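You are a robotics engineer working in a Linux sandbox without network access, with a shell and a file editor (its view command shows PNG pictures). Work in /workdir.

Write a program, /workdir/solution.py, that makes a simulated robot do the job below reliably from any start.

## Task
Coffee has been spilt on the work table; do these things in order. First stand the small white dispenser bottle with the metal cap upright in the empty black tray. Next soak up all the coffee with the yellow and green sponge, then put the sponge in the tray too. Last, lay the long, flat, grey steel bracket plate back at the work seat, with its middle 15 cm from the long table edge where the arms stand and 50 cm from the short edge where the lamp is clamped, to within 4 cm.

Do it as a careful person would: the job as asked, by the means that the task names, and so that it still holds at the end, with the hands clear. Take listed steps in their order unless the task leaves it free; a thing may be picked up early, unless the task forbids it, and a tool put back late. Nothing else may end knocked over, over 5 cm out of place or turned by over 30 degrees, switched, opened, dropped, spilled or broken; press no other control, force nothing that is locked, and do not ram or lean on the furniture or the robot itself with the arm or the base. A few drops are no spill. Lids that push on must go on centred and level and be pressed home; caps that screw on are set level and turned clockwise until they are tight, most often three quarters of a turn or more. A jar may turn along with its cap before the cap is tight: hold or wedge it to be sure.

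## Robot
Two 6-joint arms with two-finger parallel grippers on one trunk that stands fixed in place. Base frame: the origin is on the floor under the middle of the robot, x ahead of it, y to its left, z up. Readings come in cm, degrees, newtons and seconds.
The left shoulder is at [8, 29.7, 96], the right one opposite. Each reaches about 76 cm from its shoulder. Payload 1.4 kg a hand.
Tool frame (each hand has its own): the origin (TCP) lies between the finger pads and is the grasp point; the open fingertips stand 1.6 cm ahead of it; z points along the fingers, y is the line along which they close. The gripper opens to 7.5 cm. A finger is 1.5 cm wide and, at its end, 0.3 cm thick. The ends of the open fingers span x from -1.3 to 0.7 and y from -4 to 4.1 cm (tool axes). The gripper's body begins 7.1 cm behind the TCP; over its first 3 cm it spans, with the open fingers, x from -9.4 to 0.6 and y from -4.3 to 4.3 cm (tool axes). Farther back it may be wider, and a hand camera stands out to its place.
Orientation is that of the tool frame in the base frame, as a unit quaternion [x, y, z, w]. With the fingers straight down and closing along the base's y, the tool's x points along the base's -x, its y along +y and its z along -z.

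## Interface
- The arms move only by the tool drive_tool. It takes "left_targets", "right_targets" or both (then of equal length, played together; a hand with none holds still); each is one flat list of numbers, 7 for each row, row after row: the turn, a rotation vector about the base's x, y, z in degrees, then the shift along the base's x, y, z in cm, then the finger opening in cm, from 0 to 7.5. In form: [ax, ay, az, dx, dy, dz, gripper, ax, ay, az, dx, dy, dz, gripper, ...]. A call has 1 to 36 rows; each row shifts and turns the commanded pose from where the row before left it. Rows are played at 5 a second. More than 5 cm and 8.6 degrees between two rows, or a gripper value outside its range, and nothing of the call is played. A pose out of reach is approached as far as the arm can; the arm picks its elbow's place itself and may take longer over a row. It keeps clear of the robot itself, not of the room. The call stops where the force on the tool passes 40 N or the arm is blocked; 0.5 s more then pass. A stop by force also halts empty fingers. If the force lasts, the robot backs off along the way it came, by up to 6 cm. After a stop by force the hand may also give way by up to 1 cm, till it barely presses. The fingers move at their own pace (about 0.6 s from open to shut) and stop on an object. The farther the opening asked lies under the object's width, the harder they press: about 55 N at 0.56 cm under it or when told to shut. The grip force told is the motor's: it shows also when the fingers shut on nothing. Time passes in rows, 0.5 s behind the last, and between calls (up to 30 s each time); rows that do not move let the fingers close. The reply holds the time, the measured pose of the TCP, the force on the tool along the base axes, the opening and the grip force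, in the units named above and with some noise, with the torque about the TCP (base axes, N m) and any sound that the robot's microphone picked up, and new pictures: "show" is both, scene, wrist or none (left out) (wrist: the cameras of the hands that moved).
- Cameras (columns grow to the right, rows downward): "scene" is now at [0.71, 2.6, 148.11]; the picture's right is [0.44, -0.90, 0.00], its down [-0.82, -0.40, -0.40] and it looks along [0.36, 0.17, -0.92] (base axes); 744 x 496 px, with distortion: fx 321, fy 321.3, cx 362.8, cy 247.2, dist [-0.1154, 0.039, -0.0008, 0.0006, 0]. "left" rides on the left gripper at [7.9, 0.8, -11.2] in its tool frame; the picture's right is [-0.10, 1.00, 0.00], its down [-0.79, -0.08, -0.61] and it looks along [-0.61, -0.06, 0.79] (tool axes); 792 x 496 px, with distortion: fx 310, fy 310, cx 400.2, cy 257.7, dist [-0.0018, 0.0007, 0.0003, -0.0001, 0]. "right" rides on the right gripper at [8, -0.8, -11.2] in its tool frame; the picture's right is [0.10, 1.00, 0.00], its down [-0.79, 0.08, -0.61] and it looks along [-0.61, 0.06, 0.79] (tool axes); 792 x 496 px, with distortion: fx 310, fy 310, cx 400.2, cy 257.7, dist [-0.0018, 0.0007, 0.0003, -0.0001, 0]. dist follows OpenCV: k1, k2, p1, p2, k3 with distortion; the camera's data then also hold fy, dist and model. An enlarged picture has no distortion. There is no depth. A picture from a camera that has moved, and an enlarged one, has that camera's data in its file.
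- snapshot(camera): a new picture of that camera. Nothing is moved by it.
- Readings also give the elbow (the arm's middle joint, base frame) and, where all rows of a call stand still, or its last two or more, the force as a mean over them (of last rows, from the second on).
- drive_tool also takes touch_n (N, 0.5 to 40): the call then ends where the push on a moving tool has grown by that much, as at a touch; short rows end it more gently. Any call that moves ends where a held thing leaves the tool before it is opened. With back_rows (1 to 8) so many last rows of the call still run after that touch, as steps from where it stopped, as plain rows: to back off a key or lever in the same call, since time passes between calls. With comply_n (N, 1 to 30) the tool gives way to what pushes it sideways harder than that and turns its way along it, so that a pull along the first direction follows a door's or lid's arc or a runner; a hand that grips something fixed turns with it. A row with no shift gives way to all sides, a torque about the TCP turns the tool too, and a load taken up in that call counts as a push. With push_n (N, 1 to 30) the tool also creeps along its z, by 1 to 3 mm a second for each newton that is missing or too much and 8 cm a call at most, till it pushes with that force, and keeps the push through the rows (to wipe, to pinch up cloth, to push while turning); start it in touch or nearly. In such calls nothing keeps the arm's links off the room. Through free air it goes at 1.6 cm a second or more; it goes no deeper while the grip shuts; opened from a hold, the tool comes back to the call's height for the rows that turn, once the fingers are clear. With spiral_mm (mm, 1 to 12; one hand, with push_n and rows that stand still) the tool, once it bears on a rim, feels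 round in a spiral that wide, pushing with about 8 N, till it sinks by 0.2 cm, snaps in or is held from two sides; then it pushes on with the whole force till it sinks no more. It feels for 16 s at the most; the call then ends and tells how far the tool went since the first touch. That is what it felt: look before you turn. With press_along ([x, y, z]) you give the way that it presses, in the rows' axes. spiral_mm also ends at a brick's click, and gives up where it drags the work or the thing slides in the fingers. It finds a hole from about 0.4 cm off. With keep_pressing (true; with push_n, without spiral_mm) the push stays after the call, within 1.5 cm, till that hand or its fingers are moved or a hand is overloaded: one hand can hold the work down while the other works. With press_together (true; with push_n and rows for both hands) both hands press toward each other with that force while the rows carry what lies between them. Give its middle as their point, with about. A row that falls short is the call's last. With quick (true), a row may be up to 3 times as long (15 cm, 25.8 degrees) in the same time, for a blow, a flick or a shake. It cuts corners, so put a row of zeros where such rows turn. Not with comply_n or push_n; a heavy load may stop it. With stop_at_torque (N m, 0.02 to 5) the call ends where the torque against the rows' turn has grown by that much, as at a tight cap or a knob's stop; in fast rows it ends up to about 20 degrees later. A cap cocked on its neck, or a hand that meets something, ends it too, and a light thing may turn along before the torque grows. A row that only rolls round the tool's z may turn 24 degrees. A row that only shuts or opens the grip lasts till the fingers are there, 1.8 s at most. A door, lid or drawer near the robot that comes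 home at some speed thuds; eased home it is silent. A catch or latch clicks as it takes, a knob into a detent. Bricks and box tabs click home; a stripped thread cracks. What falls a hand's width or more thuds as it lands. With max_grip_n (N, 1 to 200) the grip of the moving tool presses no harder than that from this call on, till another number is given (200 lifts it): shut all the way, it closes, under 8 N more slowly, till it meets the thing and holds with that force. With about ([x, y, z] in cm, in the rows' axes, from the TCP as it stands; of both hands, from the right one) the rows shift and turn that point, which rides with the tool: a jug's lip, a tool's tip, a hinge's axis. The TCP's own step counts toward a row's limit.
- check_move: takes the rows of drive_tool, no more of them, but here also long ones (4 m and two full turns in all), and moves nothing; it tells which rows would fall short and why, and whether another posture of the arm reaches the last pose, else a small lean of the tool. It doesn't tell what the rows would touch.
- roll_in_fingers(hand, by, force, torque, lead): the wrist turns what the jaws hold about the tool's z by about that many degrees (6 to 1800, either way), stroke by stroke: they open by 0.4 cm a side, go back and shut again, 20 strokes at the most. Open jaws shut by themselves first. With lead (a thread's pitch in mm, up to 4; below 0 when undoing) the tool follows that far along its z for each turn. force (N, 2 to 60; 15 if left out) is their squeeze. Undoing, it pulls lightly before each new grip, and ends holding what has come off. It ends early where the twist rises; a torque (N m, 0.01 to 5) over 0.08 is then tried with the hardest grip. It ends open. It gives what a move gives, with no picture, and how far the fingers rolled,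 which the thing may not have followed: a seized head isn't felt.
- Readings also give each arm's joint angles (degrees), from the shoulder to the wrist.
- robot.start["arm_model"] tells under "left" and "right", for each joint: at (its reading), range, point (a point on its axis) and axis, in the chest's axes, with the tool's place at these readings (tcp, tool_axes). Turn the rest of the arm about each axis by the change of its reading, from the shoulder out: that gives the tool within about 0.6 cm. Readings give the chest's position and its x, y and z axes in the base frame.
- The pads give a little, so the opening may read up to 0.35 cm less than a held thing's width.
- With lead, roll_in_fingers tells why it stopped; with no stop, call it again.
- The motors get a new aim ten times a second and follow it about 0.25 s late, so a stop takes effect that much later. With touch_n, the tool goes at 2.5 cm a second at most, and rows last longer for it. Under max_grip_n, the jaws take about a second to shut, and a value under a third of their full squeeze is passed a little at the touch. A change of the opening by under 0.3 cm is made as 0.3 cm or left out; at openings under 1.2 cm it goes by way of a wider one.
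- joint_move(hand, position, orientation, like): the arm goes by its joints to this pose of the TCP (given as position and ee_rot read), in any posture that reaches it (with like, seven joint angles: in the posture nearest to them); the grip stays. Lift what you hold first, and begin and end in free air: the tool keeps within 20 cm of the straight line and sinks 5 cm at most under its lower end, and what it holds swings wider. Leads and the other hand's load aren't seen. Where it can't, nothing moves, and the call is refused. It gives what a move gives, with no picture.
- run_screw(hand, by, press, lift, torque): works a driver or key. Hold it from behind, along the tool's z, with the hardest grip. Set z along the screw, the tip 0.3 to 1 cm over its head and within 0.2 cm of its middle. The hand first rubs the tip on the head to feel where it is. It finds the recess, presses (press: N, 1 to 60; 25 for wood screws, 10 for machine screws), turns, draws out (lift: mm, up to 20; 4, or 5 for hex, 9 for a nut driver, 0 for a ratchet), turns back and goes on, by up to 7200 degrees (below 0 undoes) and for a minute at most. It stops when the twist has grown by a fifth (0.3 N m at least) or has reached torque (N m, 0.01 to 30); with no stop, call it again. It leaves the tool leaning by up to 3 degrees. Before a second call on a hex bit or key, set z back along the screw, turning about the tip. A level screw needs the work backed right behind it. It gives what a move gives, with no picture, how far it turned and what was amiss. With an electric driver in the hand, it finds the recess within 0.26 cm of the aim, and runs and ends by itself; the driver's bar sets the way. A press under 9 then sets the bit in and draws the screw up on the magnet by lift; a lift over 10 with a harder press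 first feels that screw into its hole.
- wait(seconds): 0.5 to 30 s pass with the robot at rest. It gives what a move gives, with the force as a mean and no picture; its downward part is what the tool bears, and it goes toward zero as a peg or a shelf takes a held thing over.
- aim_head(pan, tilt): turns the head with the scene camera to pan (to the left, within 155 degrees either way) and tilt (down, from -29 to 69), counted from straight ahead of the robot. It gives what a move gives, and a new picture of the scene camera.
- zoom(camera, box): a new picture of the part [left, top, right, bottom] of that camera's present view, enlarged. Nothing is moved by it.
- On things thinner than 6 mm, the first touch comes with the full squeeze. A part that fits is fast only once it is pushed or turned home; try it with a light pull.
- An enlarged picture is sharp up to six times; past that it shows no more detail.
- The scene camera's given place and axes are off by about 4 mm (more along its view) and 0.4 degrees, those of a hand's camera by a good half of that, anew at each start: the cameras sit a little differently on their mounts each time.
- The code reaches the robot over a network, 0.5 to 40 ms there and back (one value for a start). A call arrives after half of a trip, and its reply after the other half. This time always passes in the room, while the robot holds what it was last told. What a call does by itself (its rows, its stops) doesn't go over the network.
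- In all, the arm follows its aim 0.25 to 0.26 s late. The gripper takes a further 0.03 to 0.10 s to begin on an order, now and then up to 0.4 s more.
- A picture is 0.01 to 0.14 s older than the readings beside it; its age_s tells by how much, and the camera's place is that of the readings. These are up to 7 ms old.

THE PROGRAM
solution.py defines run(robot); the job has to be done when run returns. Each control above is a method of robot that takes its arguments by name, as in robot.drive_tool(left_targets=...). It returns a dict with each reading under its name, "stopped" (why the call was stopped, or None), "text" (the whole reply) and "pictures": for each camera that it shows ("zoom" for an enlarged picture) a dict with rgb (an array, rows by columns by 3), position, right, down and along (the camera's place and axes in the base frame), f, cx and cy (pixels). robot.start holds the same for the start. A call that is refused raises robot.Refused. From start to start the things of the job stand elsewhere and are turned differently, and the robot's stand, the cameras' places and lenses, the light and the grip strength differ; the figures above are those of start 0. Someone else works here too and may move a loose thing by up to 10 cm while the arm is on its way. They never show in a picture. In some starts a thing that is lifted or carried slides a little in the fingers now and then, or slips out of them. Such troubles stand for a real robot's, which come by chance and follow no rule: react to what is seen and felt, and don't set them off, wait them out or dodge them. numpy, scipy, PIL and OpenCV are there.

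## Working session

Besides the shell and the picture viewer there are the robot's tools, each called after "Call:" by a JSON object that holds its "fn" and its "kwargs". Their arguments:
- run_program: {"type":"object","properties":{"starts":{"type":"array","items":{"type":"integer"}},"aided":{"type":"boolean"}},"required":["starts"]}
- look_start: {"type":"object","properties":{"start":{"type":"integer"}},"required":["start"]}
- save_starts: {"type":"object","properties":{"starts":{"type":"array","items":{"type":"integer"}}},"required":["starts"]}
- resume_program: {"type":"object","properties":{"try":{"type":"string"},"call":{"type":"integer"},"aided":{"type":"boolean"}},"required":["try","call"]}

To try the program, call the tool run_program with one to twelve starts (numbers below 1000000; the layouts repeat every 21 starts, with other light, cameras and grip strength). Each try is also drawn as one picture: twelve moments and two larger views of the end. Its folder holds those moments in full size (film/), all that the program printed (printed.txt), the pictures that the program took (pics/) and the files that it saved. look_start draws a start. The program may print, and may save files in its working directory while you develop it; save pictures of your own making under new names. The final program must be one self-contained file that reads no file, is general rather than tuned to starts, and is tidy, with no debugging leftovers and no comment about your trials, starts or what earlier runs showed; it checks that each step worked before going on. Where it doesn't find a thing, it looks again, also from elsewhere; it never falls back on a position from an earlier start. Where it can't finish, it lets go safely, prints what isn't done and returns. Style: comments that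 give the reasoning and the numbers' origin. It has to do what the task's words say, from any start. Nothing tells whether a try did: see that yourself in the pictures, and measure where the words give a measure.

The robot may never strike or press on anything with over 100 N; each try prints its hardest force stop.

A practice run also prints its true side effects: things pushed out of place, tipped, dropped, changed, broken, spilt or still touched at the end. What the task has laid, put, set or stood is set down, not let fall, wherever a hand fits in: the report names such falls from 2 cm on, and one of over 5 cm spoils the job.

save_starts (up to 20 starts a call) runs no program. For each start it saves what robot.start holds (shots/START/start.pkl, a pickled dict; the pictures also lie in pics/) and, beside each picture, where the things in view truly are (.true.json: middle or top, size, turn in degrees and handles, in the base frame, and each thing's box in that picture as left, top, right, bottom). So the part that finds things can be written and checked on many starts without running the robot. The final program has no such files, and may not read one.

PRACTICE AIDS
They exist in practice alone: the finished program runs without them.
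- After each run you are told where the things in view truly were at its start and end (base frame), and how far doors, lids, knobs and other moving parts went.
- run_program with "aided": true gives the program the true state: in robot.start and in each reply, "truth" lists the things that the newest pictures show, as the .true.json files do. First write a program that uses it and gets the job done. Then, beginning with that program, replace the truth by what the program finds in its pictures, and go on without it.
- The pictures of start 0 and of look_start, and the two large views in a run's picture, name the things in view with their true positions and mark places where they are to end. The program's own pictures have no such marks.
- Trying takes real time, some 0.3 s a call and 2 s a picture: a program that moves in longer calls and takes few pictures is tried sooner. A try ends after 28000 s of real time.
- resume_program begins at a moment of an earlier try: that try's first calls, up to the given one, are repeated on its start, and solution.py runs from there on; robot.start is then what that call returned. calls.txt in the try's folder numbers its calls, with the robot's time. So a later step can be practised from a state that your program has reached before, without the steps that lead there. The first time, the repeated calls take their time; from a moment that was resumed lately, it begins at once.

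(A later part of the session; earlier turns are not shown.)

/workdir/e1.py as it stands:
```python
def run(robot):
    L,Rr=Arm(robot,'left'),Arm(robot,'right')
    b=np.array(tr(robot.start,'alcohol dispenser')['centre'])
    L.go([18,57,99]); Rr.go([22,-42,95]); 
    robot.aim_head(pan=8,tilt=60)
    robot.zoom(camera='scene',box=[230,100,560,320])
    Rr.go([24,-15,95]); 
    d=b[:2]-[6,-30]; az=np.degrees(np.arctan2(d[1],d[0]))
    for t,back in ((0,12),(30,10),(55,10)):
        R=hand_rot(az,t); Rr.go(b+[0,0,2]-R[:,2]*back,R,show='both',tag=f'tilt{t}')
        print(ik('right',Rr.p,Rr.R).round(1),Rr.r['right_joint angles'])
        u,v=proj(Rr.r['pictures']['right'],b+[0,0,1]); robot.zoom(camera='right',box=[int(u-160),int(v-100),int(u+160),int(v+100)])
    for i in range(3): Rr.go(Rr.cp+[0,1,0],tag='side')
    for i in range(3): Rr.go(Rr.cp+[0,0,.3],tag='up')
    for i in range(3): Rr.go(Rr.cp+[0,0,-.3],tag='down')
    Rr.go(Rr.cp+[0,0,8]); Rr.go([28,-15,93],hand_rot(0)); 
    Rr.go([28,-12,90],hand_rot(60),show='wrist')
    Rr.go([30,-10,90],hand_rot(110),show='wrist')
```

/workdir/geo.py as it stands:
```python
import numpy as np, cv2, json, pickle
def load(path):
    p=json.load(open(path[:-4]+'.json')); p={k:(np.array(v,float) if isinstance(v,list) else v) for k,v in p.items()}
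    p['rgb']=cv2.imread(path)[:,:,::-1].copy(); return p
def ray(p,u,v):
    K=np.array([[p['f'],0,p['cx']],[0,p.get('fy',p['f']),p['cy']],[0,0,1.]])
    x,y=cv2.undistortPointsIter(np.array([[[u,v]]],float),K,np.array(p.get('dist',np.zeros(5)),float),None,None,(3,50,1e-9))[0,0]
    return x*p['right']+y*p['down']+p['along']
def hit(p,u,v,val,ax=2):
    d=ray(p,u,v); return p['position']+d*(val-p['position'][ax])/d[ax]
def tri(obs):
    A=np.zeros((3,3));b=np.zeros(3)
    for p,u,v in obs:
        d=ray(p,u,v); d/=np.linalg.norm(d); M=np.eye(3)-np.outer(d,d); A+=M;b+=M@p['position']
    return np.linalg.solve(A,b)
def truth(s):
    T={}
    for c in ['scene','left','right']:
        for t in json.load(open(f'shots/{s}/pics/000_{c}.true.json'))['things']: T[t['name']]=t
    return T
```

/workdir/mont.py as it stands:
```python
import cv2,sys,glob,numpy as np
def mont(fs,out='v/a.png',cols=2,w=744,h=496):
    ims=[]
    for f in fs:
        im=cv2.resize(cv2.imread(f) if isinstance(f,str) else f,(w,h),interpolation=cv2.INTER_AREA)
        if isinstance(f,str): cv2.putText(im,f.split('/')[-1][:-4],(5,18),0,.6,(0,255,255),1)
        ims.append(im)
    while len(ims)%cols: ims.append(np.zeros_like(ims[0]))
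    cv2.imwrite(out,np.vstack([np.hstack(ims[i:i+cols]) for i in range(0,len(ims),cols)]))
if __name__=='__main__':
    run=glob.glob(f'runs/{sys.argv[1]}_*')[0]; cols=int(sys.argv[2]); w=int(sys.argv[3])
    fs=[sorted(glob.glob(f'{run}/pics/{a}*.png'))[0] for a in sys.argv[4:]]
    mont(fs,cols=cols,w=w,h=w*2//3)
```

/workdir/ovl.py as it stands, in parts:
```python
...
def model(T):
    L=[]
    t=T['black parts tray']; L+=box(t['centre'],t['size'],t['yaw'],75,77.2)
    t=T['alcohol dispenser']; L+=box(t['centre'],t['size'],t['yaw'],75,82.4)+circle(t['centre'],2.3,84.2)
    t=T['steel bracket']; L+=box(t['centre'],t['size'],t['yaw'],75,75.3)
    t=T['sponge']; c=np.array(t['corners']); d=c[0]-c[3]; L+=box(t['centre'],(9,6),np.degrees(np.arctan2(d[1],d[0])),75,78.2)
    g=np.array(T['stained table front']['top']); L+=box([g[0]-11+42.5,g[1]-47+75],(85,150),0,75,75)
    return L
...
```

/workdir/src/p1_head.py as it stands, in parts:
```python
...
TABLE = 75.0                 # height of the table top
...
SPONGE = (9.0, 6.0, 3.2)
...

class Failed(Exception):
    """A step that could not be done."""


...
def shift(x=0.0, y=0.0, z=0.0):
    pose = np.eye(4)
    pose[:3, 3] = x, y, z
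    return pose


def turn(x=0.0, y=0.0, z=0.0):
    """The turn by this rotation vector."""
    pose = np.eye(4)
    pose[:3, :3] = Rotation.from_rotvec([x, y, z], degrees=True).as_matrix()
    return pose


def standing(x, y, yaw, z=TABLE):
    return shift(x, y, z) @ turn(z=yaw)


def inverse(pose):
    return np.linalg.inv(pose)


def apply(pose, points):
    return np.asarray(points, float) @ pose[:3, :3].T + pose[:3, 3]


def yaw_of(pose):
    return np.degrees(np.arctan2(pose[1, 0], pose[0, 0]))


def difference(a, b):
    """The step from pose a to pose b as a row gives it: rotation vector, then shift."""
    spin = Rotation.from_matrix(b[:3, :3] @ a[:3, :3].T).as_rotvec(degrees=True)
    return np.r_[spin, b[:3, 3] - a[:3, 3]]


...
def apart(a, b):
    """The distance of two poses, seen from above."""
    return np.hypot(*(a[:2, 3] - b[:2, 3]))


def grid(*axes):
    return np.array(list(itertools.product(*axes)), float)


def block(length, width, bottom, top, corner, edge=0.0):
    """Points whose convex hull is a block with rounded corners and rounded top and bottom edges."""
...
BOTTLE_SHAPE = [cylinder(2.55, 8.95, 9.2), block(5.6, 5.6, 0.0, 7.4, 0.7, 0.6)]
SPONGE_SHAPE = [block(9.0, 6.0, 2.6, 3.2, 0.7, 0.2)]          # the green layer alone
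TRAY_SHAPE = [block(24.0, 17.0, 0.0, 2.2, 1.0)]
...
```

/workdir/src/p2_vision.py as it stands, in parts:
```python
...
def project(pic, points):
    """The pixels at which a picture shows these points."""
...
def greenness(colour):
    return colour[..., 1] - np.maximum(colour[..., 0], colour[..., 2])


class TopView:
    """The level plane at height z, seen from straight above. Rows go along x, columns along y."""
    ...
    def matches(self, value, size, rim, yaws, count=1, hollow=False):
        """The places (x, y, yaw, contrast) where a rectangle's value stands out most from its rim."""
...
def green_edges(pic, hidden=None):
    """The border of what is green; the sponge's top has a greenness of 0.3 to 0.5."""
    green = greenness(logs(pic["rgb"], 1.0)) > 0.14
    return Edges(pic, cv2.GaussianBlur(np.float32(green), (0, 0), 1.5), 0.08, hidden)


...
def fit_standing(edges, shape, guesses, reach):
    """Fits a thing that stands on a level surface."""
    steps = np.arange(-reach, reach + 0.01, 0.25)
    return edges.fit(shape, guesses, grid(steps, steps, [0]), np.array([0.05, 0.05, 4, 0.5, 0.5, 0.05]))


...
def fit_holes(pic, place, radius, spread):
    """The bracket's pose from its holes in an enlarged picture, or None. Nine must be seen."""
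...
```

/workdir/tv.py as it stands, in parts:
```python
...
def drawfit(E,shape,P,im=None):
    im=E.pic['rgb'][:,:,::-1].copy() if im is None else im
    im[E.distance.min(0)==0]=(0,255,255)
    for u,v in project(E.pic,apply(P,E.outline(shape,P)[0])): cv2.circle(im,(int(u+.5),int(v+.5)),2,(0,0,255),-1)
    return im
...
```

View /workdir/v/a.png

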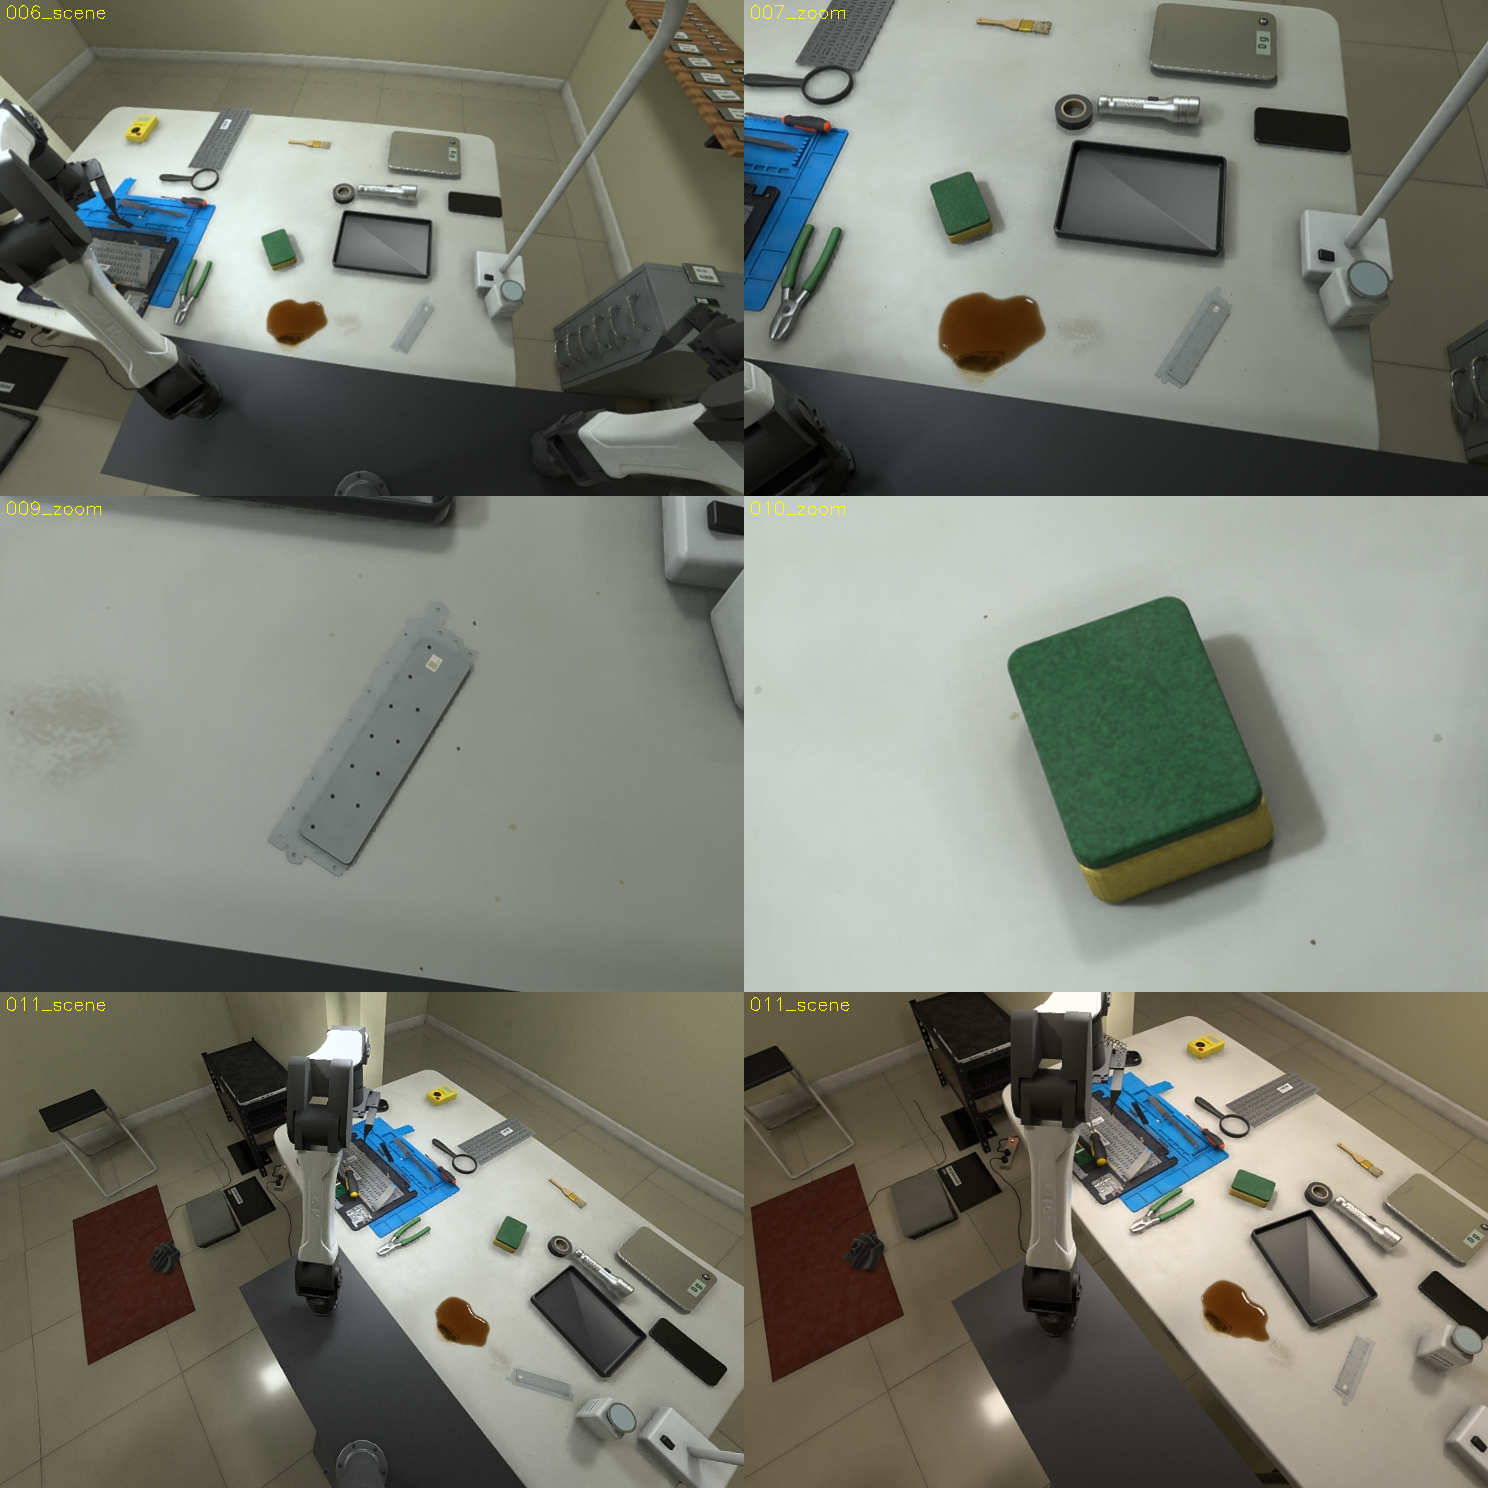

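```bash
cd /workdir; cat > tv2.py <<'E'
import glob,sys,time
exec(open('src/p1_head.py').read()+open('src/p2_vision.py').read())
from geo import load,truth
from mont import mont
g=lambda s,k:sorted(glob.glob(f'runs/008_start{s}/pics/*_{k}.png'))
S=(0,2,3,5,6,7,8,9,10,11,12,13)
def w(a,m): return round((a+m/2)%m-m/2,1)
def err(P,t,yaw,m): return (P[:2,3]-t['centre'][:2]).round(1).tolist(),float(w(yaw_of(P)-yaw,m))
ims=[]
for s in S:
    T=truth(s); gl=np.array(T['stained table front']['top']); z=[load(f) for f in g(s,'zoom')]
    A=(12,80,gl[1]-47,50)
    V=TopView(z[0],A,.25,TABLE+9.2); c=V.colour; cy=(c[...,1]+c[...,2])/2-c[...,0]
    pale=(np.ptp(c,axis=-1)<.4)&(V.light>-.8)
    m=V.matches(np.where(pale,np.clip(cy,0,.2),0),(3.4,3.4),1.3,[0,45],2); t=T['alcohol dispenser']
    print(s,'bottle',round(m[0][3],3),round(m[1][3],3),np.round(np.array(m[0][:2])-t['centre'][:2],1),end=' ')
    V=TopView(z[0],A,.25,TABLE); c=V.colour; bl=c[...,2]-c[...,0]; pale=(np.ptp(c,axis=-1)<.25)&(V.light>-.6)
    pale=ndimage.binary_erosion(pale,iterations=2)
    val=np.where(pale,np.clip(bl,-.03,.08),-.0)
    m=V.matches(val,(13,3.2),1.,np.arange(0,180,6),3); t=T['steel bracket']
    ims.append(cv2.cvtColor(np.uint8(np.clip((val+.05)*1900,0,255))[::-1,::-1],cv2.COLOR_GRAY2BGR))
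    P=fit_holes(z[2],np.array([*t['centre'][:2],TABLE]),12,np.array([.3,.3,5,1,1,.5]))
    print('bracket',[round(float(k[3]),3) for k in m],np.round(np.array(m[0][:2])-t['centre'][:2],1),P is not None and (err(P,t,t['yaw']+91.6,360),round(P[2,3],2)))
mont(ims,cols=4,w=330,h=272)
E
python3 tv2.py; ls runs/005_start1/pics runs/007_start4/pics | grep png | tr '\n' ' '
```

```text
0 bottle 0.111 0.084 [-0.  -0.1] bracket [0.042, 0.034, 0.027] [-0.1 -0.4] (([-0.1, -0.3], -0.6), np.float64(74.74))
2 bottle 0.111 0.073 [0.  0.6] bracket [0.041, 0.037, 0.025] [0.9 0.9] (([-0.0, 0.5], 0.3), np.float64(75.0))
3 bottle 0.107 0.051 [-0.6  0.1] bracket [0.044, 0.027, 0.025] [-1.1  0.7] (([-0.3, 0.1], -0.1), np.float64(74.55))
5 bottle 0.112 0.057 [0.  0.6] bracket [0.035, 0.034, 0.032] [42.4 20.8] (([0.1, 0.5], -0.2), np.float64(74.94))
6 bottle 0.112 0.054 [0.4 0.4] bracket [0.043, 0.03, 0.025] [0.4 0.4] (([0.5, 0.1], 0.1), np.float64(74.8))
7 bottle 0.113 0.061 [0.1 0.6] bracket [0.045, 0.036, 0.034] [0.5 0.2] (([-0.0, 0.7], -0.1), np.float64(75.22))
8 bottle 0.11 0.076 [0.  0.3] bracket [0.041, 0.041, 0.032] [-0.1  0.4] (([-0.4, 0.2], 0.3), np.float64(75.53))
9 bottle 0.109 0.09 [0.1 0.7] bracket [0.054, 0.048, 0.035] [51.8 14. ] (([-0.0, 0.5], -0.1), np.float64(74.82))
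10 bottle 0.11 0.088 [ 0.2 -0.2] bracket [0.045, 0.036, 0.036] [ 0.4 -0.6] (([-0.1, -0.2], 0.7), np.float64(75.39))
11 bottle 0.105 0.097 [0.6 0.2] bracket [0.044, 0.035, 0.032] [0.9 0.4] (([0.4, 0.2], -0.2), np.float64(74.98))
12 bottle 0.111 0.075 [ 0.1 -0.2] bracket [0.036, 0.036, 0.035] [ 1.2 -0.1] (([0.3, -0.3], -0.4), np.float64(74.92))
13 bottle 0.106 0.097 [ 0.2 -0.3] bracket [0.045, 0.038, 0.035] [-0.3 -0.5] (([-0.1, -0.5], 0.2), np.float64(75.36))
000_left.png 000_right.png 000_scene.png 004_scene.png 005_zoom.png 007_right.png 007_scene.png 008_zoom.png 009_right.png 009_scene.png 010_zoom.png 011_right.png 011_scene.png 012_zoom.png 026_right.png 027_right.png 000_left.png 000_right.png 000_scene.png 001_scene.png 009_left.png 012_left.png 017_left.png 022_zoom.png 036_zoom.png 050_zoom.png 055_right.png 057_zoom.png 058_right.png 063_right.png 064_right.png 066_right.png 
```

View /workdir/v/a.png

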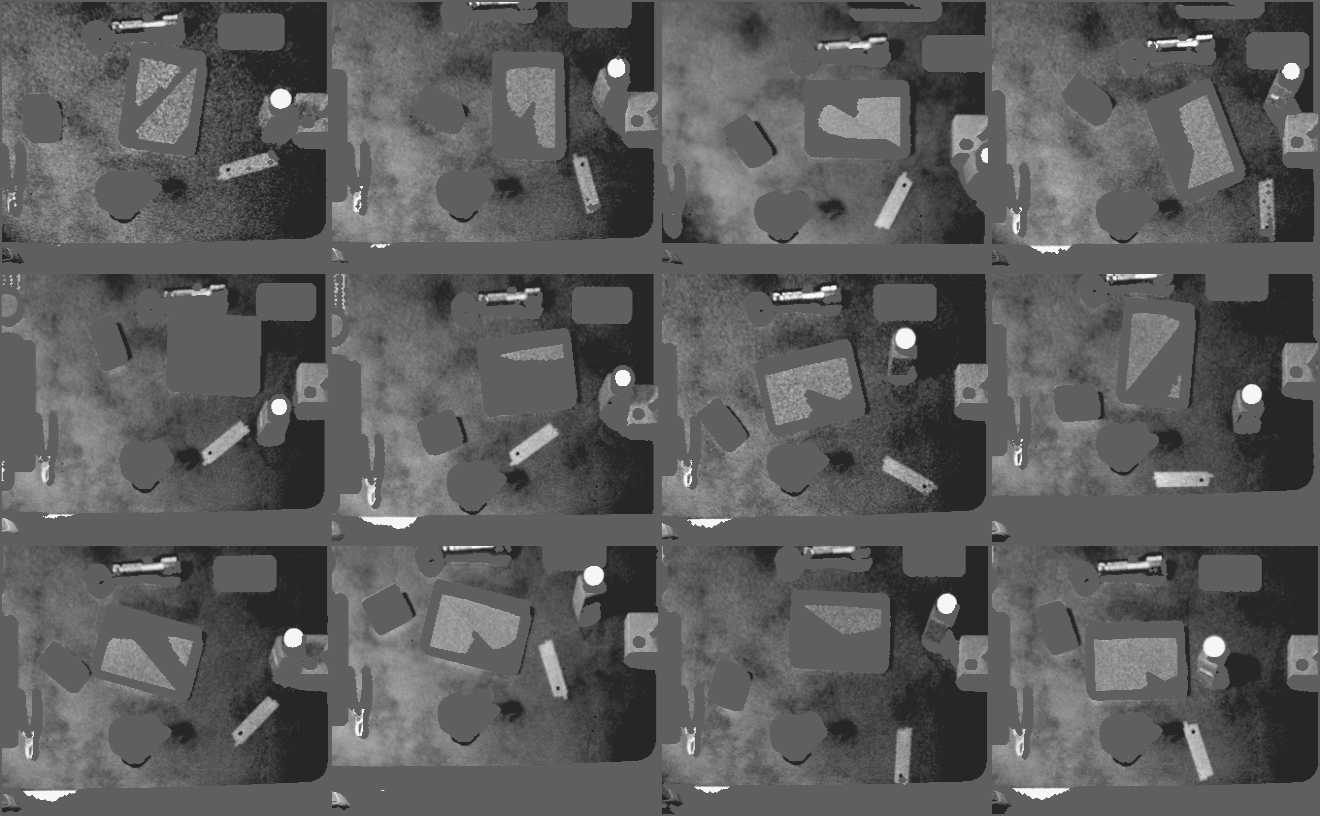

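```bash
cd /workdir; python3 - <<'E'
exec(open('src/p1_head.py').read()+open('src/p2_vision.py').read())
from geo import *
from mont import mont
import json,re,pickle
def tool_of(p,hand,s):
    st=pickle.load(open(f'shots/{s}/start.pkl','rb')); q=st['pictures'][hand]
    H=shift(*st[hand+'_position']); H[:3,:3]=Rotation.from_quat(st[hand+'_ee_rot']).as_matrix()
    def C(p):
        M=np.eye(4); M[:3,:]=np.c_[p['right'],p['down'],p['along'],p['position']]; return M
    return C(p)@inverse(C(q))@H
ims=[]
for f,hand,s,w in (('runs/005_start1/pics/007_right.png','right',1,7.5),('runs/005_start1/pics/011_right.png','right',1,7.5),('runs/007_start4/pics/009_left.png','left',4,7.5),('runs/007_start4/pics/017_left.png','left',4,4.0),('runs/007_start4/pics/058_right.png','right',4,5.6),('runs/007_start4/pics/064_right.png','right',4,5.6)):
    p=load(f); H=tool_of(p,hand,s); im=p['rgb'][:,:,::-1].copy()
    for side in (1,-1):
        F=np.array([[x,side*(w/2+y),z] for x,y,z in [(-1.3,-.2,1.8),(0.9,-.2,1.8),(0.9,.6,1.8),(-1.3,.6,1.8),(1.2,2.5,-5),(1.2,2.5,-7.5),(1.2,-.3,-7.5),(-5,-.3,-7.5)]])
        uv=project(p,apply(H,F)).astype(np.int32); cv2.polylines(im,[cv2.convexHull(uv)],True,(0,0,255),1)
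    ims.append(im)
mont(ims,cols=2,w=792,h=496)
E
```

```text
(no output)
```

View /workdir/v/a.png

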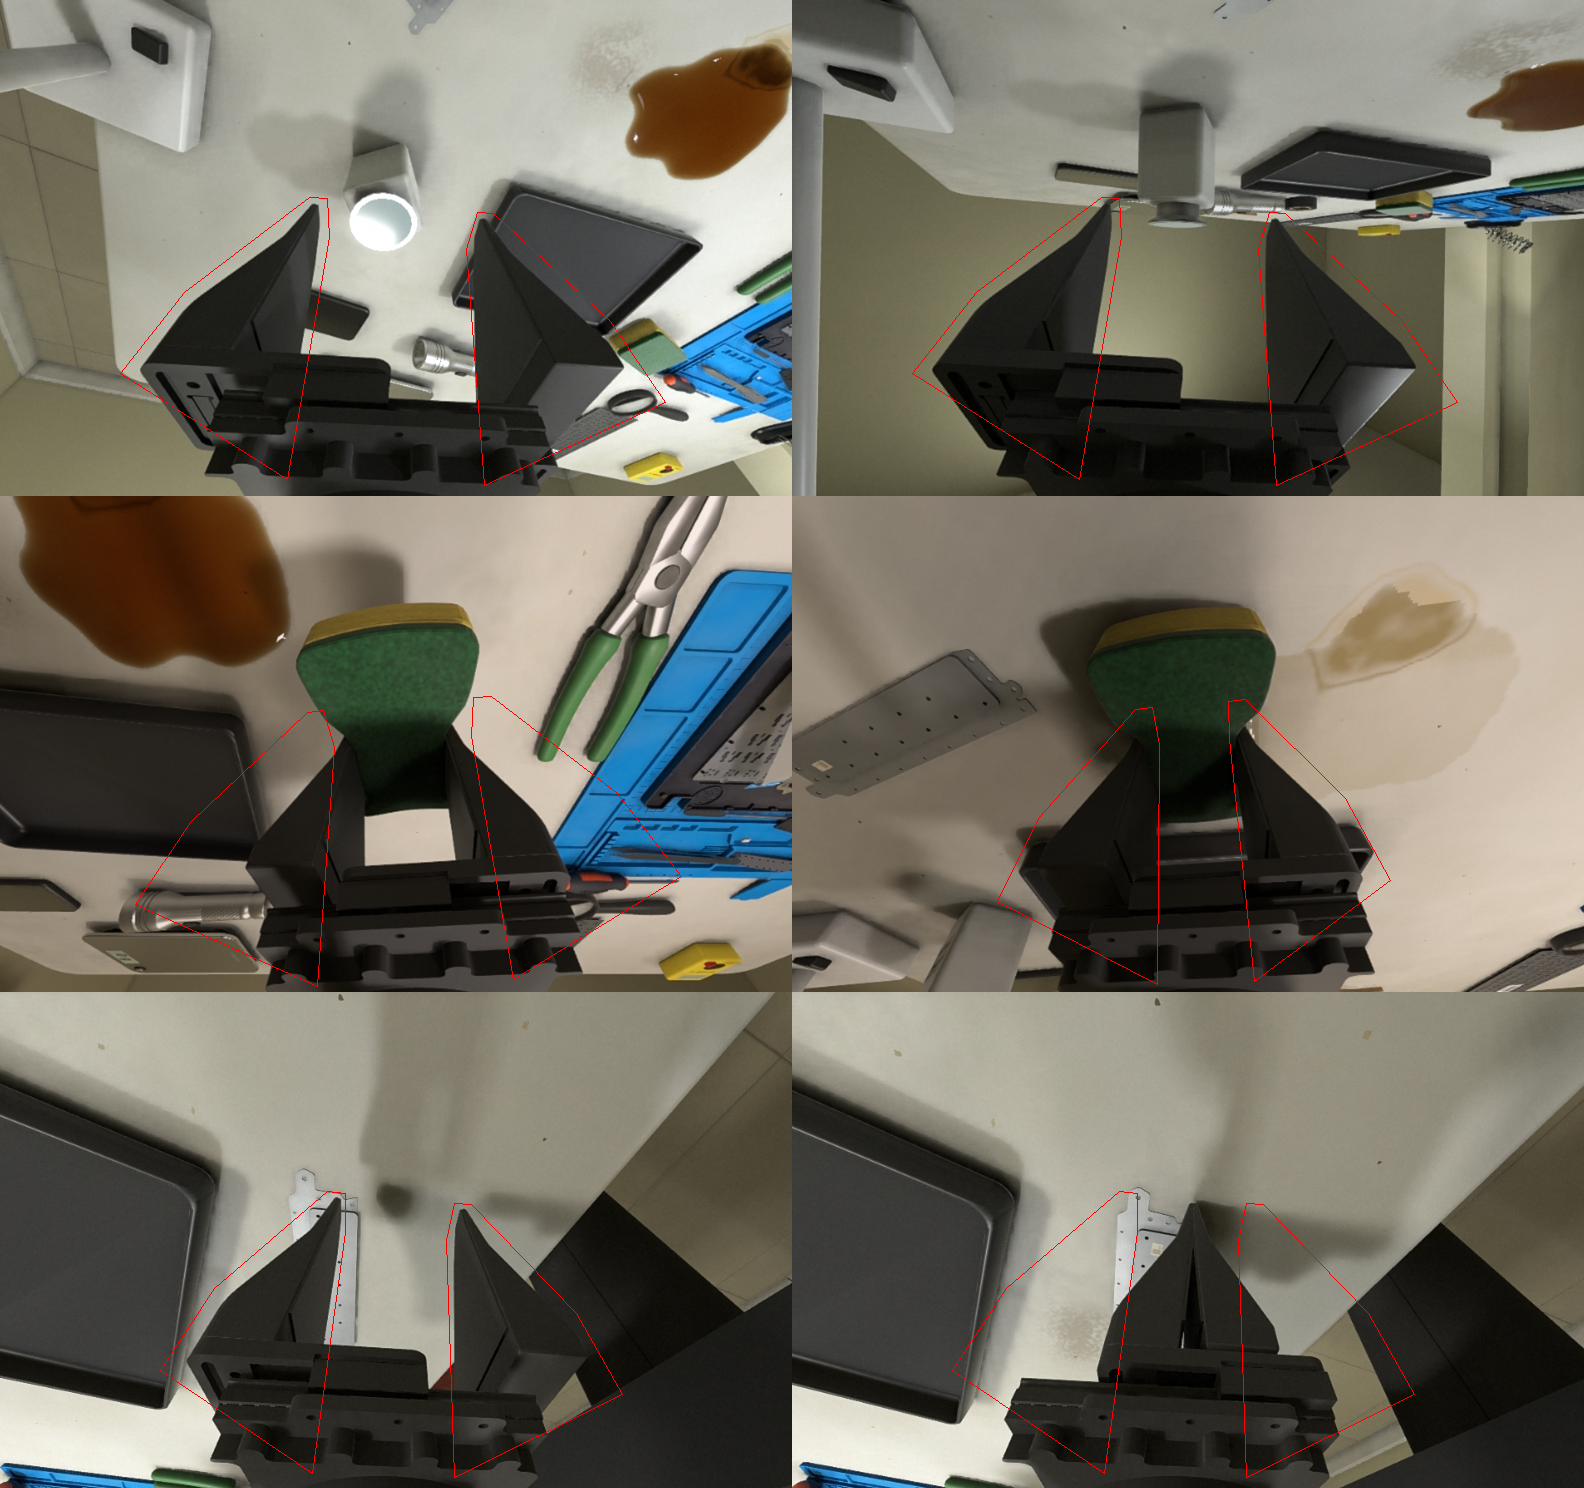

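```bash
cd /workdir; python3 - <<'E'
import glob,sys,time
exec(open('src/p1_head.py').read()+open('src/p2_vision.py').read())
from geo import load,truth
from mont import mont
from tv import drawfit,g,S
D=[]
for s in S[:8]:
    T=truth(s); gl=np.array(T['stained table front']['top']); z=[load(f) for f in g(s,'zoom')]
    V=TopView(z[0],(12,80,gl[1]-47,50),.25,TABLE+3.2); x,y,a,c=V.matches(np.clip(greenness(V.colour),0,.3),SPONGE[:2],1,np.arange(0,180,10),1)[0]
    E=green_edges(z[3]); P,q=fit_standing(E,SPONGE_SHAPE,[standing(x,y,a+d) for d in (-5,0,5)],1); D.append((E,P,T['sponge']))
def run(v):
    sh=[block(v[0],v[1],v[2],3.2,v[3],0.2)]
    R=[fit_standing(E,sh,[P],.5) for E,P,t in D]; return sh,R
v=[9,6,2.6,.7]; best=np.mean([q for _,q in run(v)[1]])
for it in range(2):
  for k in range(4):
    for d in (.1,-.1):
      while True:
        u=list(v); u[k]+=d; q=np.mean([q for _,q in run(u)[1]])
        if q>best+.003: v,best=u,q
        else: break
  print(np.round(v,2),best)
sh,R=run(v); print([((P[:2,3]-d[2]['centre'][:2]).round(1).tolist(),round(q,2)) for (P,q),d in zip(R,D)])
mont([drawfit(d[0],sh,P) for (P,q),d in zip(R,D)][:4],cols=2,w=600,h=400)
E
```

```text
[9.  6.5 2.6 0.8] 0.7253847630153532
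[9.  6.5 2.6 0.8] 0.7253847630153532
[([-0.6, -0.6], np.float64(0.72)), ([-0.2, 0.2], np.float64(0.75)), ([-0.7, -0.4], np.float64(0.67)), ([-0.5, 0.3], np.float64(0.72)), ([-0.1, -0.1], np.float64(0.71)), ([0.1, 0.6], np.float64(0.71)), ([-0.7, 0.1], np.float64(0.73)), ([-0.4, 0.2], np.float64(0.79))]
```

View /workdir/v/a.png

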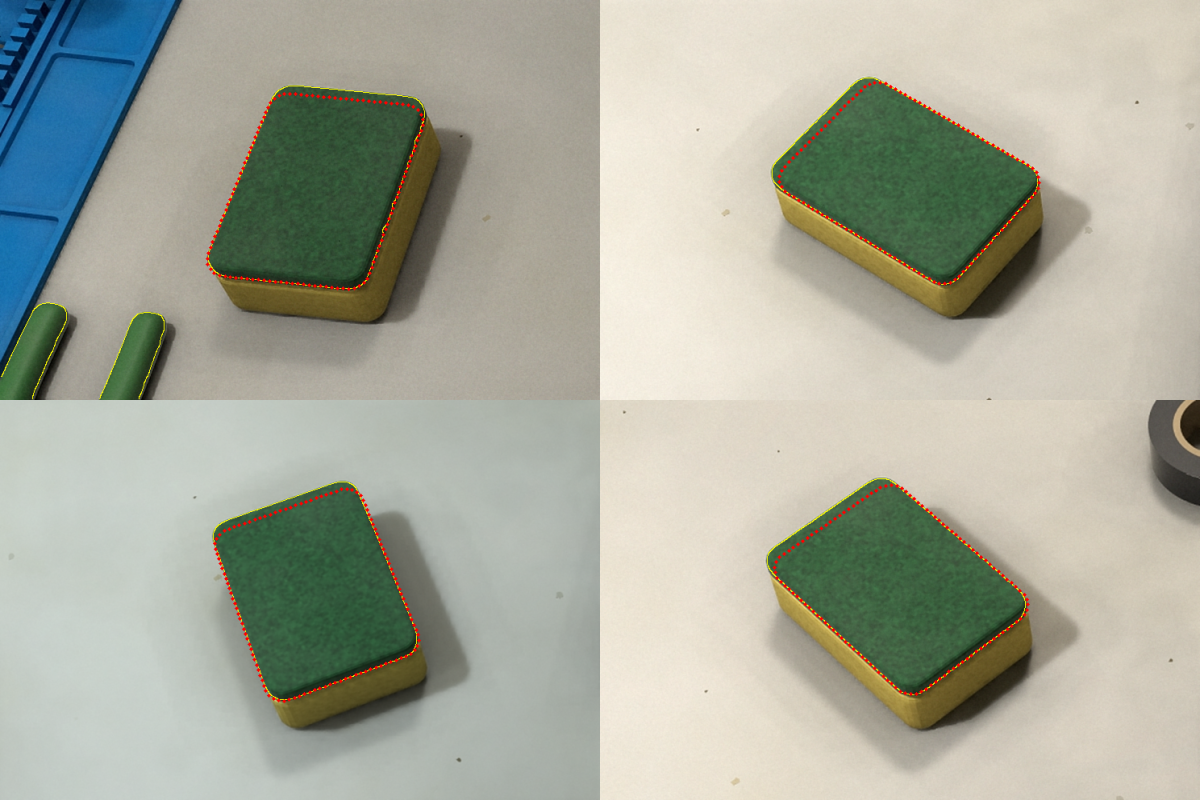

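```bash
cd /workdir; python3 - <<'E'
from geo import *
for s in (0,2,3,9):
    T=truth(s)
    if s==0:
        for k in ('sponge','steel bracket','alcohol dispenser','black parts tray'): print(T[k])
    c=np.array(T['sponge']['corners']); print(np.linalg.norm(c-np.roll(c,1,0),axis=1).round(2))
E
sed -i 's/^SPONGE = .*/SPONGE = (9.5, 6.5, 3.2)/; s/^SPONGE_SHAPE = \[block(9.0, 6.0, 2.6, 3.2, 0.7, 0.2)\]/SPONGE_SHAPE = [block(9.5, 6.5, 2.6, 3.2, 0.9, 0.2)]/' src/p1_head.py; python3 tv.py 2>&1 | grep -o 'sponge.*'
```

```text
{'name': 'sponge', 'centre': [49.4, 39.6, 76.6], 'corners': [[53.9, 36.7, 76.7], [53.8, 42.7, 75.3], [44.9, 42.5, 75.3], [45.0, 36.5, 75.3]], 'top_z': 78.2}
{'name': 'steel bracket', 'centre': [38.4, -9.6, 75.1], 'size': [4.0, 15.4, 0.3], 'yaw': -165.0, 'tilt': 0, 'foot_top_z': [75.0, 75.3], 'box': [649, 175, 809, 224]}
{'name': 'alcohol dispenser', 'centre': [48.8, -15.7, 79.6], 'size': [5.6, 5.6, 9.2], 'yaw': 11.0, 'tilt': 0, 'foot_top_z': [75.0, 84.2], 'box': [592, 253, 703, 344]}
{'name': 'black parts tray', 'centre': [54.4, 10.7, 76.1], 'size': [24.0, 17.0, 2.2], 'yaw': -8.0, 'tilt': 0, 'foot_top_z': [75.0, 77.2], 'box': [661, 240, 812, 388]}
[9.01 6.16 8.9  6.  ]
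[9.03 5.99 9.05 6.2 ]
[8.99 5.94 9.36 6.48]
[6.17 9.02 6.02 9.03]
sponge 0.26 0.15 ([-0.3, -0.6], -0.2) 0.95
sponge 0.26 0.15 ([-0.1, 0.4], -0.3) 0.98
sponge 0.26 0.15 ([-0.5, -0.2], 0.1) 0.93
sponge 0.26 0.15 ([-0.3, 0.5], 0.3) 0.96
sponge 0.25 0.14 ([0.2, -0.0], 0.3) 0.94
sponge 0.28 0.14 ([-0.0, 0.8], 89.8) 0.9
sponge 0.25 0.12 ([-0.5, 0.2], 0.6) 0.96
sponge 0.27 0.14 ([-0.4, 0.4], -89.4) 0.92
sponge 0.26 0.14 ([-0.4, -0.1], 0.4) 0.97
sponge 0.24 0.14 ([-0.1, 0.1], -89.6) 0.91
sponge 0.26 0.14 ([0.4, -0.6], -89.9) 0.96
sponge 0.25 0.14 ([0.1, -0.5], -0.1) 0.95
```

```bash
cd /workdir
cat > build.sh <<'E'
#!/bin/sh
cd /workdir; cat src/p1_head.py src/p2_vision.py src/p3_arm.py src/p4_task.py > solution.py
[ -n "$1" ] && cat "$@" >> solution.py
python3 -c "import ast;ast.parse(open('solution.py').read())"; wc -l solution.py
E
chmod +x build.sh
cat > src/p3_arm.py <<'E'


# ---------------------------------------------------------------------------------------- arms

# The arms' build, from the robot's arm model. Each turns about an upright axis through its base.
BASES = {"left": np.array([6.0, 30.0, 96.0]), "right": np.array([6.0, -30.0, 96.0])}
UPPER_ARM, FOREARM, FOREARM_BEND, WRIST_LINK = 26.4, 25.22, 13.75, 7.4
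WRIST = np.array([-4.4, 0.0, -16.63])          # where the last two axes meet, in the tool frame
# Ranges of shoulder, elbow and the wrist's pitch, yaw and roll; the elbow is kept well bent.
JOINT_RANGES = np.array([[-88, 118], [25, 175], [-88, 88], [-88, 88], [-118, 118]])
OPEN, FINGERTIP = 7.5, 1.6
STAND = (standing(-3.5, 0, 0, 72), (40, 90, 10))          # the robot's own plate, 7 over the table


def pointing(yaw=0.0, tilt=0.0):
    """The turn of a hand whose fingers point down, tilted up toward the heading yaw."""
    return turn(z=yaw) @ turn(y=180 - tilt)


def outstretched(hand, heading, reach, tilt=0.0, z=95.0):
    """A pose well above the table, straight out from the arm's base."""
    return standing(*BASES[hand][:2], heading, z) @ shift(reach) @ pointing(0, tilt)


def posture(hand, poses):
    """For each pose: the degrees left to the nearest joint limit, and the elbow's and wrist's places."""
    ahead, up = poses[:, :3, 2], np.array([0.0, 0.0, 1.0])
    wrist = poses[:, :3, 3] + poses[:, :3, :3] @ WRIST
    out = (wrist - BASES[hand]) * [1, 1, 0]
    out /= np.linalg.norm(out, axis=1, keepdims=True)
    side = np.cross(up, out)

    def leaning(angle):
        return np.sin(angle)[:, None] * out + np.cos(angle)[:, None] * up

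    pitch = np.arctan2((ahead * out).sum(1), ahead[:, 2])
    shoulder, knuckle = BASES[hand] + 2 * out, wrist - WRIST_LINK * leaning(pitch)
    far, high = ((knuckle - shoulder) * out).sum(1), (knuckle - shoulder)[:, 2]
    bend = np.arccos(np.clip((far ** 2 + high ** 2 - UPPER_ARM ** 2 - FOREARM ** 2)
                             / (2 * UPPER_ARM * FOREARM), -1, 1))
    lean = np.arctan2(far, high) - np.arctan2(FOREARM * np.sin(bend), UPPER_ARM + FOREARM * np.cos(bend))
    unrolled, rolled = np.cross(side, leaning(pitch)), poses[:, :3, 0]
    roll = np.arctan2((np.cross(unrolled, rolled) * ahead).sum(1), (unrolled * rolled).sum(1))
    angles = np.degrees(np.c_[lean, bend, pitch - lean - bend, np.arcsin((ahead * side).sum(1)), roll])
    angles = (angles + [0, FOREARM_BEND, -FOREARM_BEND, 0, 0] + 180) % 360 - 180
    slack = np.minimum(angles - JOINT_RANGES[:, 0], JOINT_RANGES[:, 1] - angles).min(1)
    return slack, shoulder + UPPER_ARM * leaning(lean), knuckle


def arm_balls(hand, poses, opening):
    """Balls that cover the arm at each pose: their middles and radii. The first eight are the fingers."""
    finger = np.array([[-0.3, 0.0, 0.7, 0.9], [-0.8, 0.2, -1.5, 1.4], [-0.8, 0.7, -4.8, 1.9],
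                       [-3.8, 0.3, -5.2, 2.0]]) + [0, opening / 2, 0, 0]
    balls = np.vstack([finger, finger * [1, -1, 1, 1],
                       grid([-2, -7], [-2.2, 2.2], [-9], [3]),                    # gripper's body
                       [[-4.4, 0, -13, 4], [-4.4, 0, -17.5, 4.5]],               # wrist
                       [[8.5, 0, -12, 3], [3.5, 0, -12.5, 2.5]]])                # camera and its boom
    middles = balls[:, :3] @ poses[:, :3, :3].transpose(0, 2, 1) + poses[:, None, :3, 3]
    _, elbow, knuckle = posture(hand, poses)
    forearm = np.linspace(elbow, knuckle, 6, axis=1)
    return np.concatenate([middles, forearm], 1), np.r_[balls[:, 3], np.full(6, 5.0)]


def skin(size):
    """Points all over a box of this size, about 2 cm apart."""
    return grid(*(np.linspace(0, side, int(side / 2) + 2) for side in size)) - [size[0] / 2, size[1] / 2, 0]


def gaps_to(boxes, points):
    """Each point's distance to the nearest box, negative inside it. A box is a pose and a size."""
    gaps = np.full(points.shape[:-1], np.inf)
    for pose, size in boxes:
        out = abs(apply(inverse(pose @ shift(z=size[2] / 2)), points)) - np.divide(size, 2)
        gaps = np.minimum(gaps, np.linalg.norm(np.maximum(out, 0), axis=-1) + np.minimum(out.max(-1), 0))
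    return gaps


def room(hand, poses, opening, boxes, load=None):
    """The room in cm that the arm has at each pose; 3 degrees to a joint's limit count as 1 cm.

    The load is points in the tool frame. It and the fingers may touch the table.
    """
    poses = np.asarray(poses)
    middles, radii = arm_balls(hand, poses, opening)
    limits = [posture(hand, poses)[0] / 3, (gaps_to([STAND, *boxes], middles) - radii).min(1),
              (middles[:, 8:, 2] - radii[8:]).min(1) - TABLE]
    if load is not None:
        points = load @ poses[:, :3, :3].transpose(0, 2, 1) + poses[:, None, :3, 3]
        limits.append(gaps_to([STAND, *boxes], points).min(1))
    return np.min(limits, axis=0)


def length(a, b):
    """How far pose b is from pose a; 2.5 degrees count as 1 cm."""
    step = difference(a, b)
    return max(np.linalg.norm(step[:3]) / 2.5, np.linalg.norm(step[3:]))


def line(a, b, count):
    """So many poses on the straight way from a to b."""
    steps = np.outer(np.linspace(0, 1, count), difference(a, b))
    poses = np.tile(a, (count, 1, 1))
    poses[:, :3, :3] = Rotation.from_rotvec(steps[:, :3], degrees=True).as_matrix() @ a[:3, :3]
    poses[:, :3, 3] += steps[:, 3:]
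    return poses


def route(start, goal, vias, room_at):
    """A short way from start to goal over two of the vias at most, or None."""
    # Keep 3 cm of room, or less where the way begins or ends in a tighter place.
    at_start, at_goal = room_at([start, goal])

    def free(a, b, wanted):
        poses = line(a, b, int(length(a, b) / 1.5) + 2)
        need = np.min([np.full(len(poses), wanted),
                       *(has - 0.3 + 0.1 * np.linalg.norm(poses[:, :3, 3] - end[:3, 3], axis=1)
                         for has, end in ((at_start, start), (at_goal, goal)))], axis=0)
        return (room_at(poses) >= need).all()

    for wanted in (3.0, 1.5, 0.7):
        if free(start, goal, wanted):
            return [goal]
        usable = [via for via, has in zip(vias, room_at(vias)) if has >= wanted]
        outward = [(length(start, via), via) for via in usable if free(start, via, wanted)]
        inward = [(length(via, goal), via) for via in usable if free(via, goal, wanted)]
        ways = sorted(((first + length(a, b) + last, a, b) for (first, a), (last, b)
                       in itertools.product(outward, inward)), key=lambda way: way[0])
        for _, a, b in ways[:300]:
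            if free(a, b, wanted):
                return [a, b, goal]
    return None


class Arm:
    """One arm. pose is where it reads to be, goal where it should be."""

    def __init__(self, robot, hand):
        self.robot, self.hand, self.opening = robot, hand, OPEN
        self.read(robot.start)
        self.goal, self.first_pose = self.pose, self.pose

    def read(self, reply):
        self.pose = shift(*reply[self.hand + "_position"])
        self.pose[:3, :3] = Rotation.from_quat(reply[self.hand + "_ee_rot"]).as_matrix()
        self.width, self.squeeze = reply[self.hand + "_width"], reply[self.hand + "_gripper_force"]

    def camera(self):
        """The data of the hand's camera where it now is."""
        pic, moved = dict(self.robot.start["pictures"][self.hand]), self.pose @ inverse(self.first_pose)
        pic.update({axis: moved[:3, :3] @ pic[axis] for axis in ("right", "down", "along")})
        return {**pic, "position": apply(moved, pic["position"])}

    def play(self, steps, **options):
        rows = [[*map(float, step), self.opening] for step in steps]
        for first in range(0, len(rows), 36):
            targets = {self.hand + "_targets": sum(rows[first:first + 36], [])}
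            reply = self.robot.drive_tool(**targets, **options)
            self.read(reply)
            if reply["stopped"]:
                self.goal = self.pose          # a stop leaves the command where the tool is
                raise Upset(reply["stopped"])

    def move(self, *path, pace=1.5):
        """Goes straight from pose to pose, by pace cm a row at most."""
        steps = []
        for pose in path:
            count = int(length(self.goal, pose) / pace) + 1
            steps += [difference(self.goal, pose) / count] * count
            self.goal = pose
        self.play(steps)
        if length(self.pose, self.goal) > 4:          # sag and friction make up 2.5 at most
            self.goal = self.pose
            raise Upset("the %s hand did not get to its goal" % self.hand)

    def settle(self, within=0.2):
        """Pushes the command on until sag and friction let the tool arrive."""
        for _ in range(6):
            if length(self.pose, self.goal) < within:
                break
            self.play([difference(self.pose, self.goal) / 2] * 2)

    def lower(self, most):
        """Goes down by small steps until the hand no longer follows; says whether that came."""
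        for _ in range(int(most / 0.4)):
            height = self.pose[2, 3]
            self.move(shift(z=-0.4) @ self.goal)
            if height - self.pose[2, 3] < 0.15:
                return True
        return False

    def fingers(self, opening, force=200):
        self.opening = opening
        for _ in range(2):
            try:
                return self.play([np.zeros(6)] * 3, max_grip_n=force)
            except Upset:          # a soft thing that gives way can pass for one that has left
                pass
E
python3 - <<'E'
import re
s=open('src/p1_head.py').read()
s=s.replace('''class Failed(Exception):
    """A step that could not be done."""
''','''class Upset(Exception):
    """Something did not go as planned; the step is begun again."""


class Failed(Exception):
    """A step cannot be done."""
''')
open('src/p1_head.py','w').write(s)
exec(s+open('src/p2_vision.py').read()+open('src/p3_arm.py').read())
import pickle
for k in (0,5):
  st=pickle.load(open(f'shots/{k}/start.pkl','rb'))
  class R: start=st
  for h in BASES:
    a=Arm(R,h); print(posture(h,a.pose[None]),st[h+'_elbow'],st[h+'_joint angles'])
print(pointing(0,30).round(2)); print([(j['range']) for j in st['arm_model']['right']['joints']] if 'joints' in st['arm_model']['right'] else st['arm_model']['right'].keys())
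print(st['pictures']['left'].keys())
E
```

```text
(array([8.60752995]), array([[  9.82605499,  29.37360429, 122.33319009]]), array([[ 34.67268162,  25.30575362, 123.79815957]])) [9.8, 29.41, 122.29] [9.3, 4.1, 0.0, 96.4, 79.4, 89.6, 9.4]
(array([15.94672031]), array([[ 19.03665646, -35.63880206, 119.40993509]]), array([[ 42.07796189, -45.60495871, 116.99697727]])) [19.0, -35.62, 119.39] [-23.4, 27.5, 0.0, 81.8, 72.0, 90.1, -23.3]
(array([18.71893178]), array([[ 16.0064646 ,  26.37688951, 120.94539049]]), array([[ 39.55493947,  17.85052884, 117.9757263 ]])) [16.01, 26.39, 120.98] [19.9, 19.0, 0.0, 91.5, 69.2, 90.4, 19.8]
(array([16.41768289]), array([[ 16.66210142, -37.76076471, 119.91234162]]), array([[ 37.00109793, -52.56517895, 118.12266564]])) [16.68, -37.8, 119.91] [-36.1, 25.1, 0.0, 82.7, 71.6, 89.8, -35.8]
[[-0.87  0.    0.5   0.  ]
 [ 0.    1.    0.    0.  ]
 [-0.5   0.   -0.87  0.  ]
 [ 0.    0.    0.    1.  ]]
dict_keys(['at', 'range', 'point', 'axis', 'slides', 'tcp', 'tool_axes'])
dict_keys(['position', 'right', 'down', 'along', 'f', 'cx', 'cy', 'fy', 'dist', 'model', 'age_s', 'rgb'])
```

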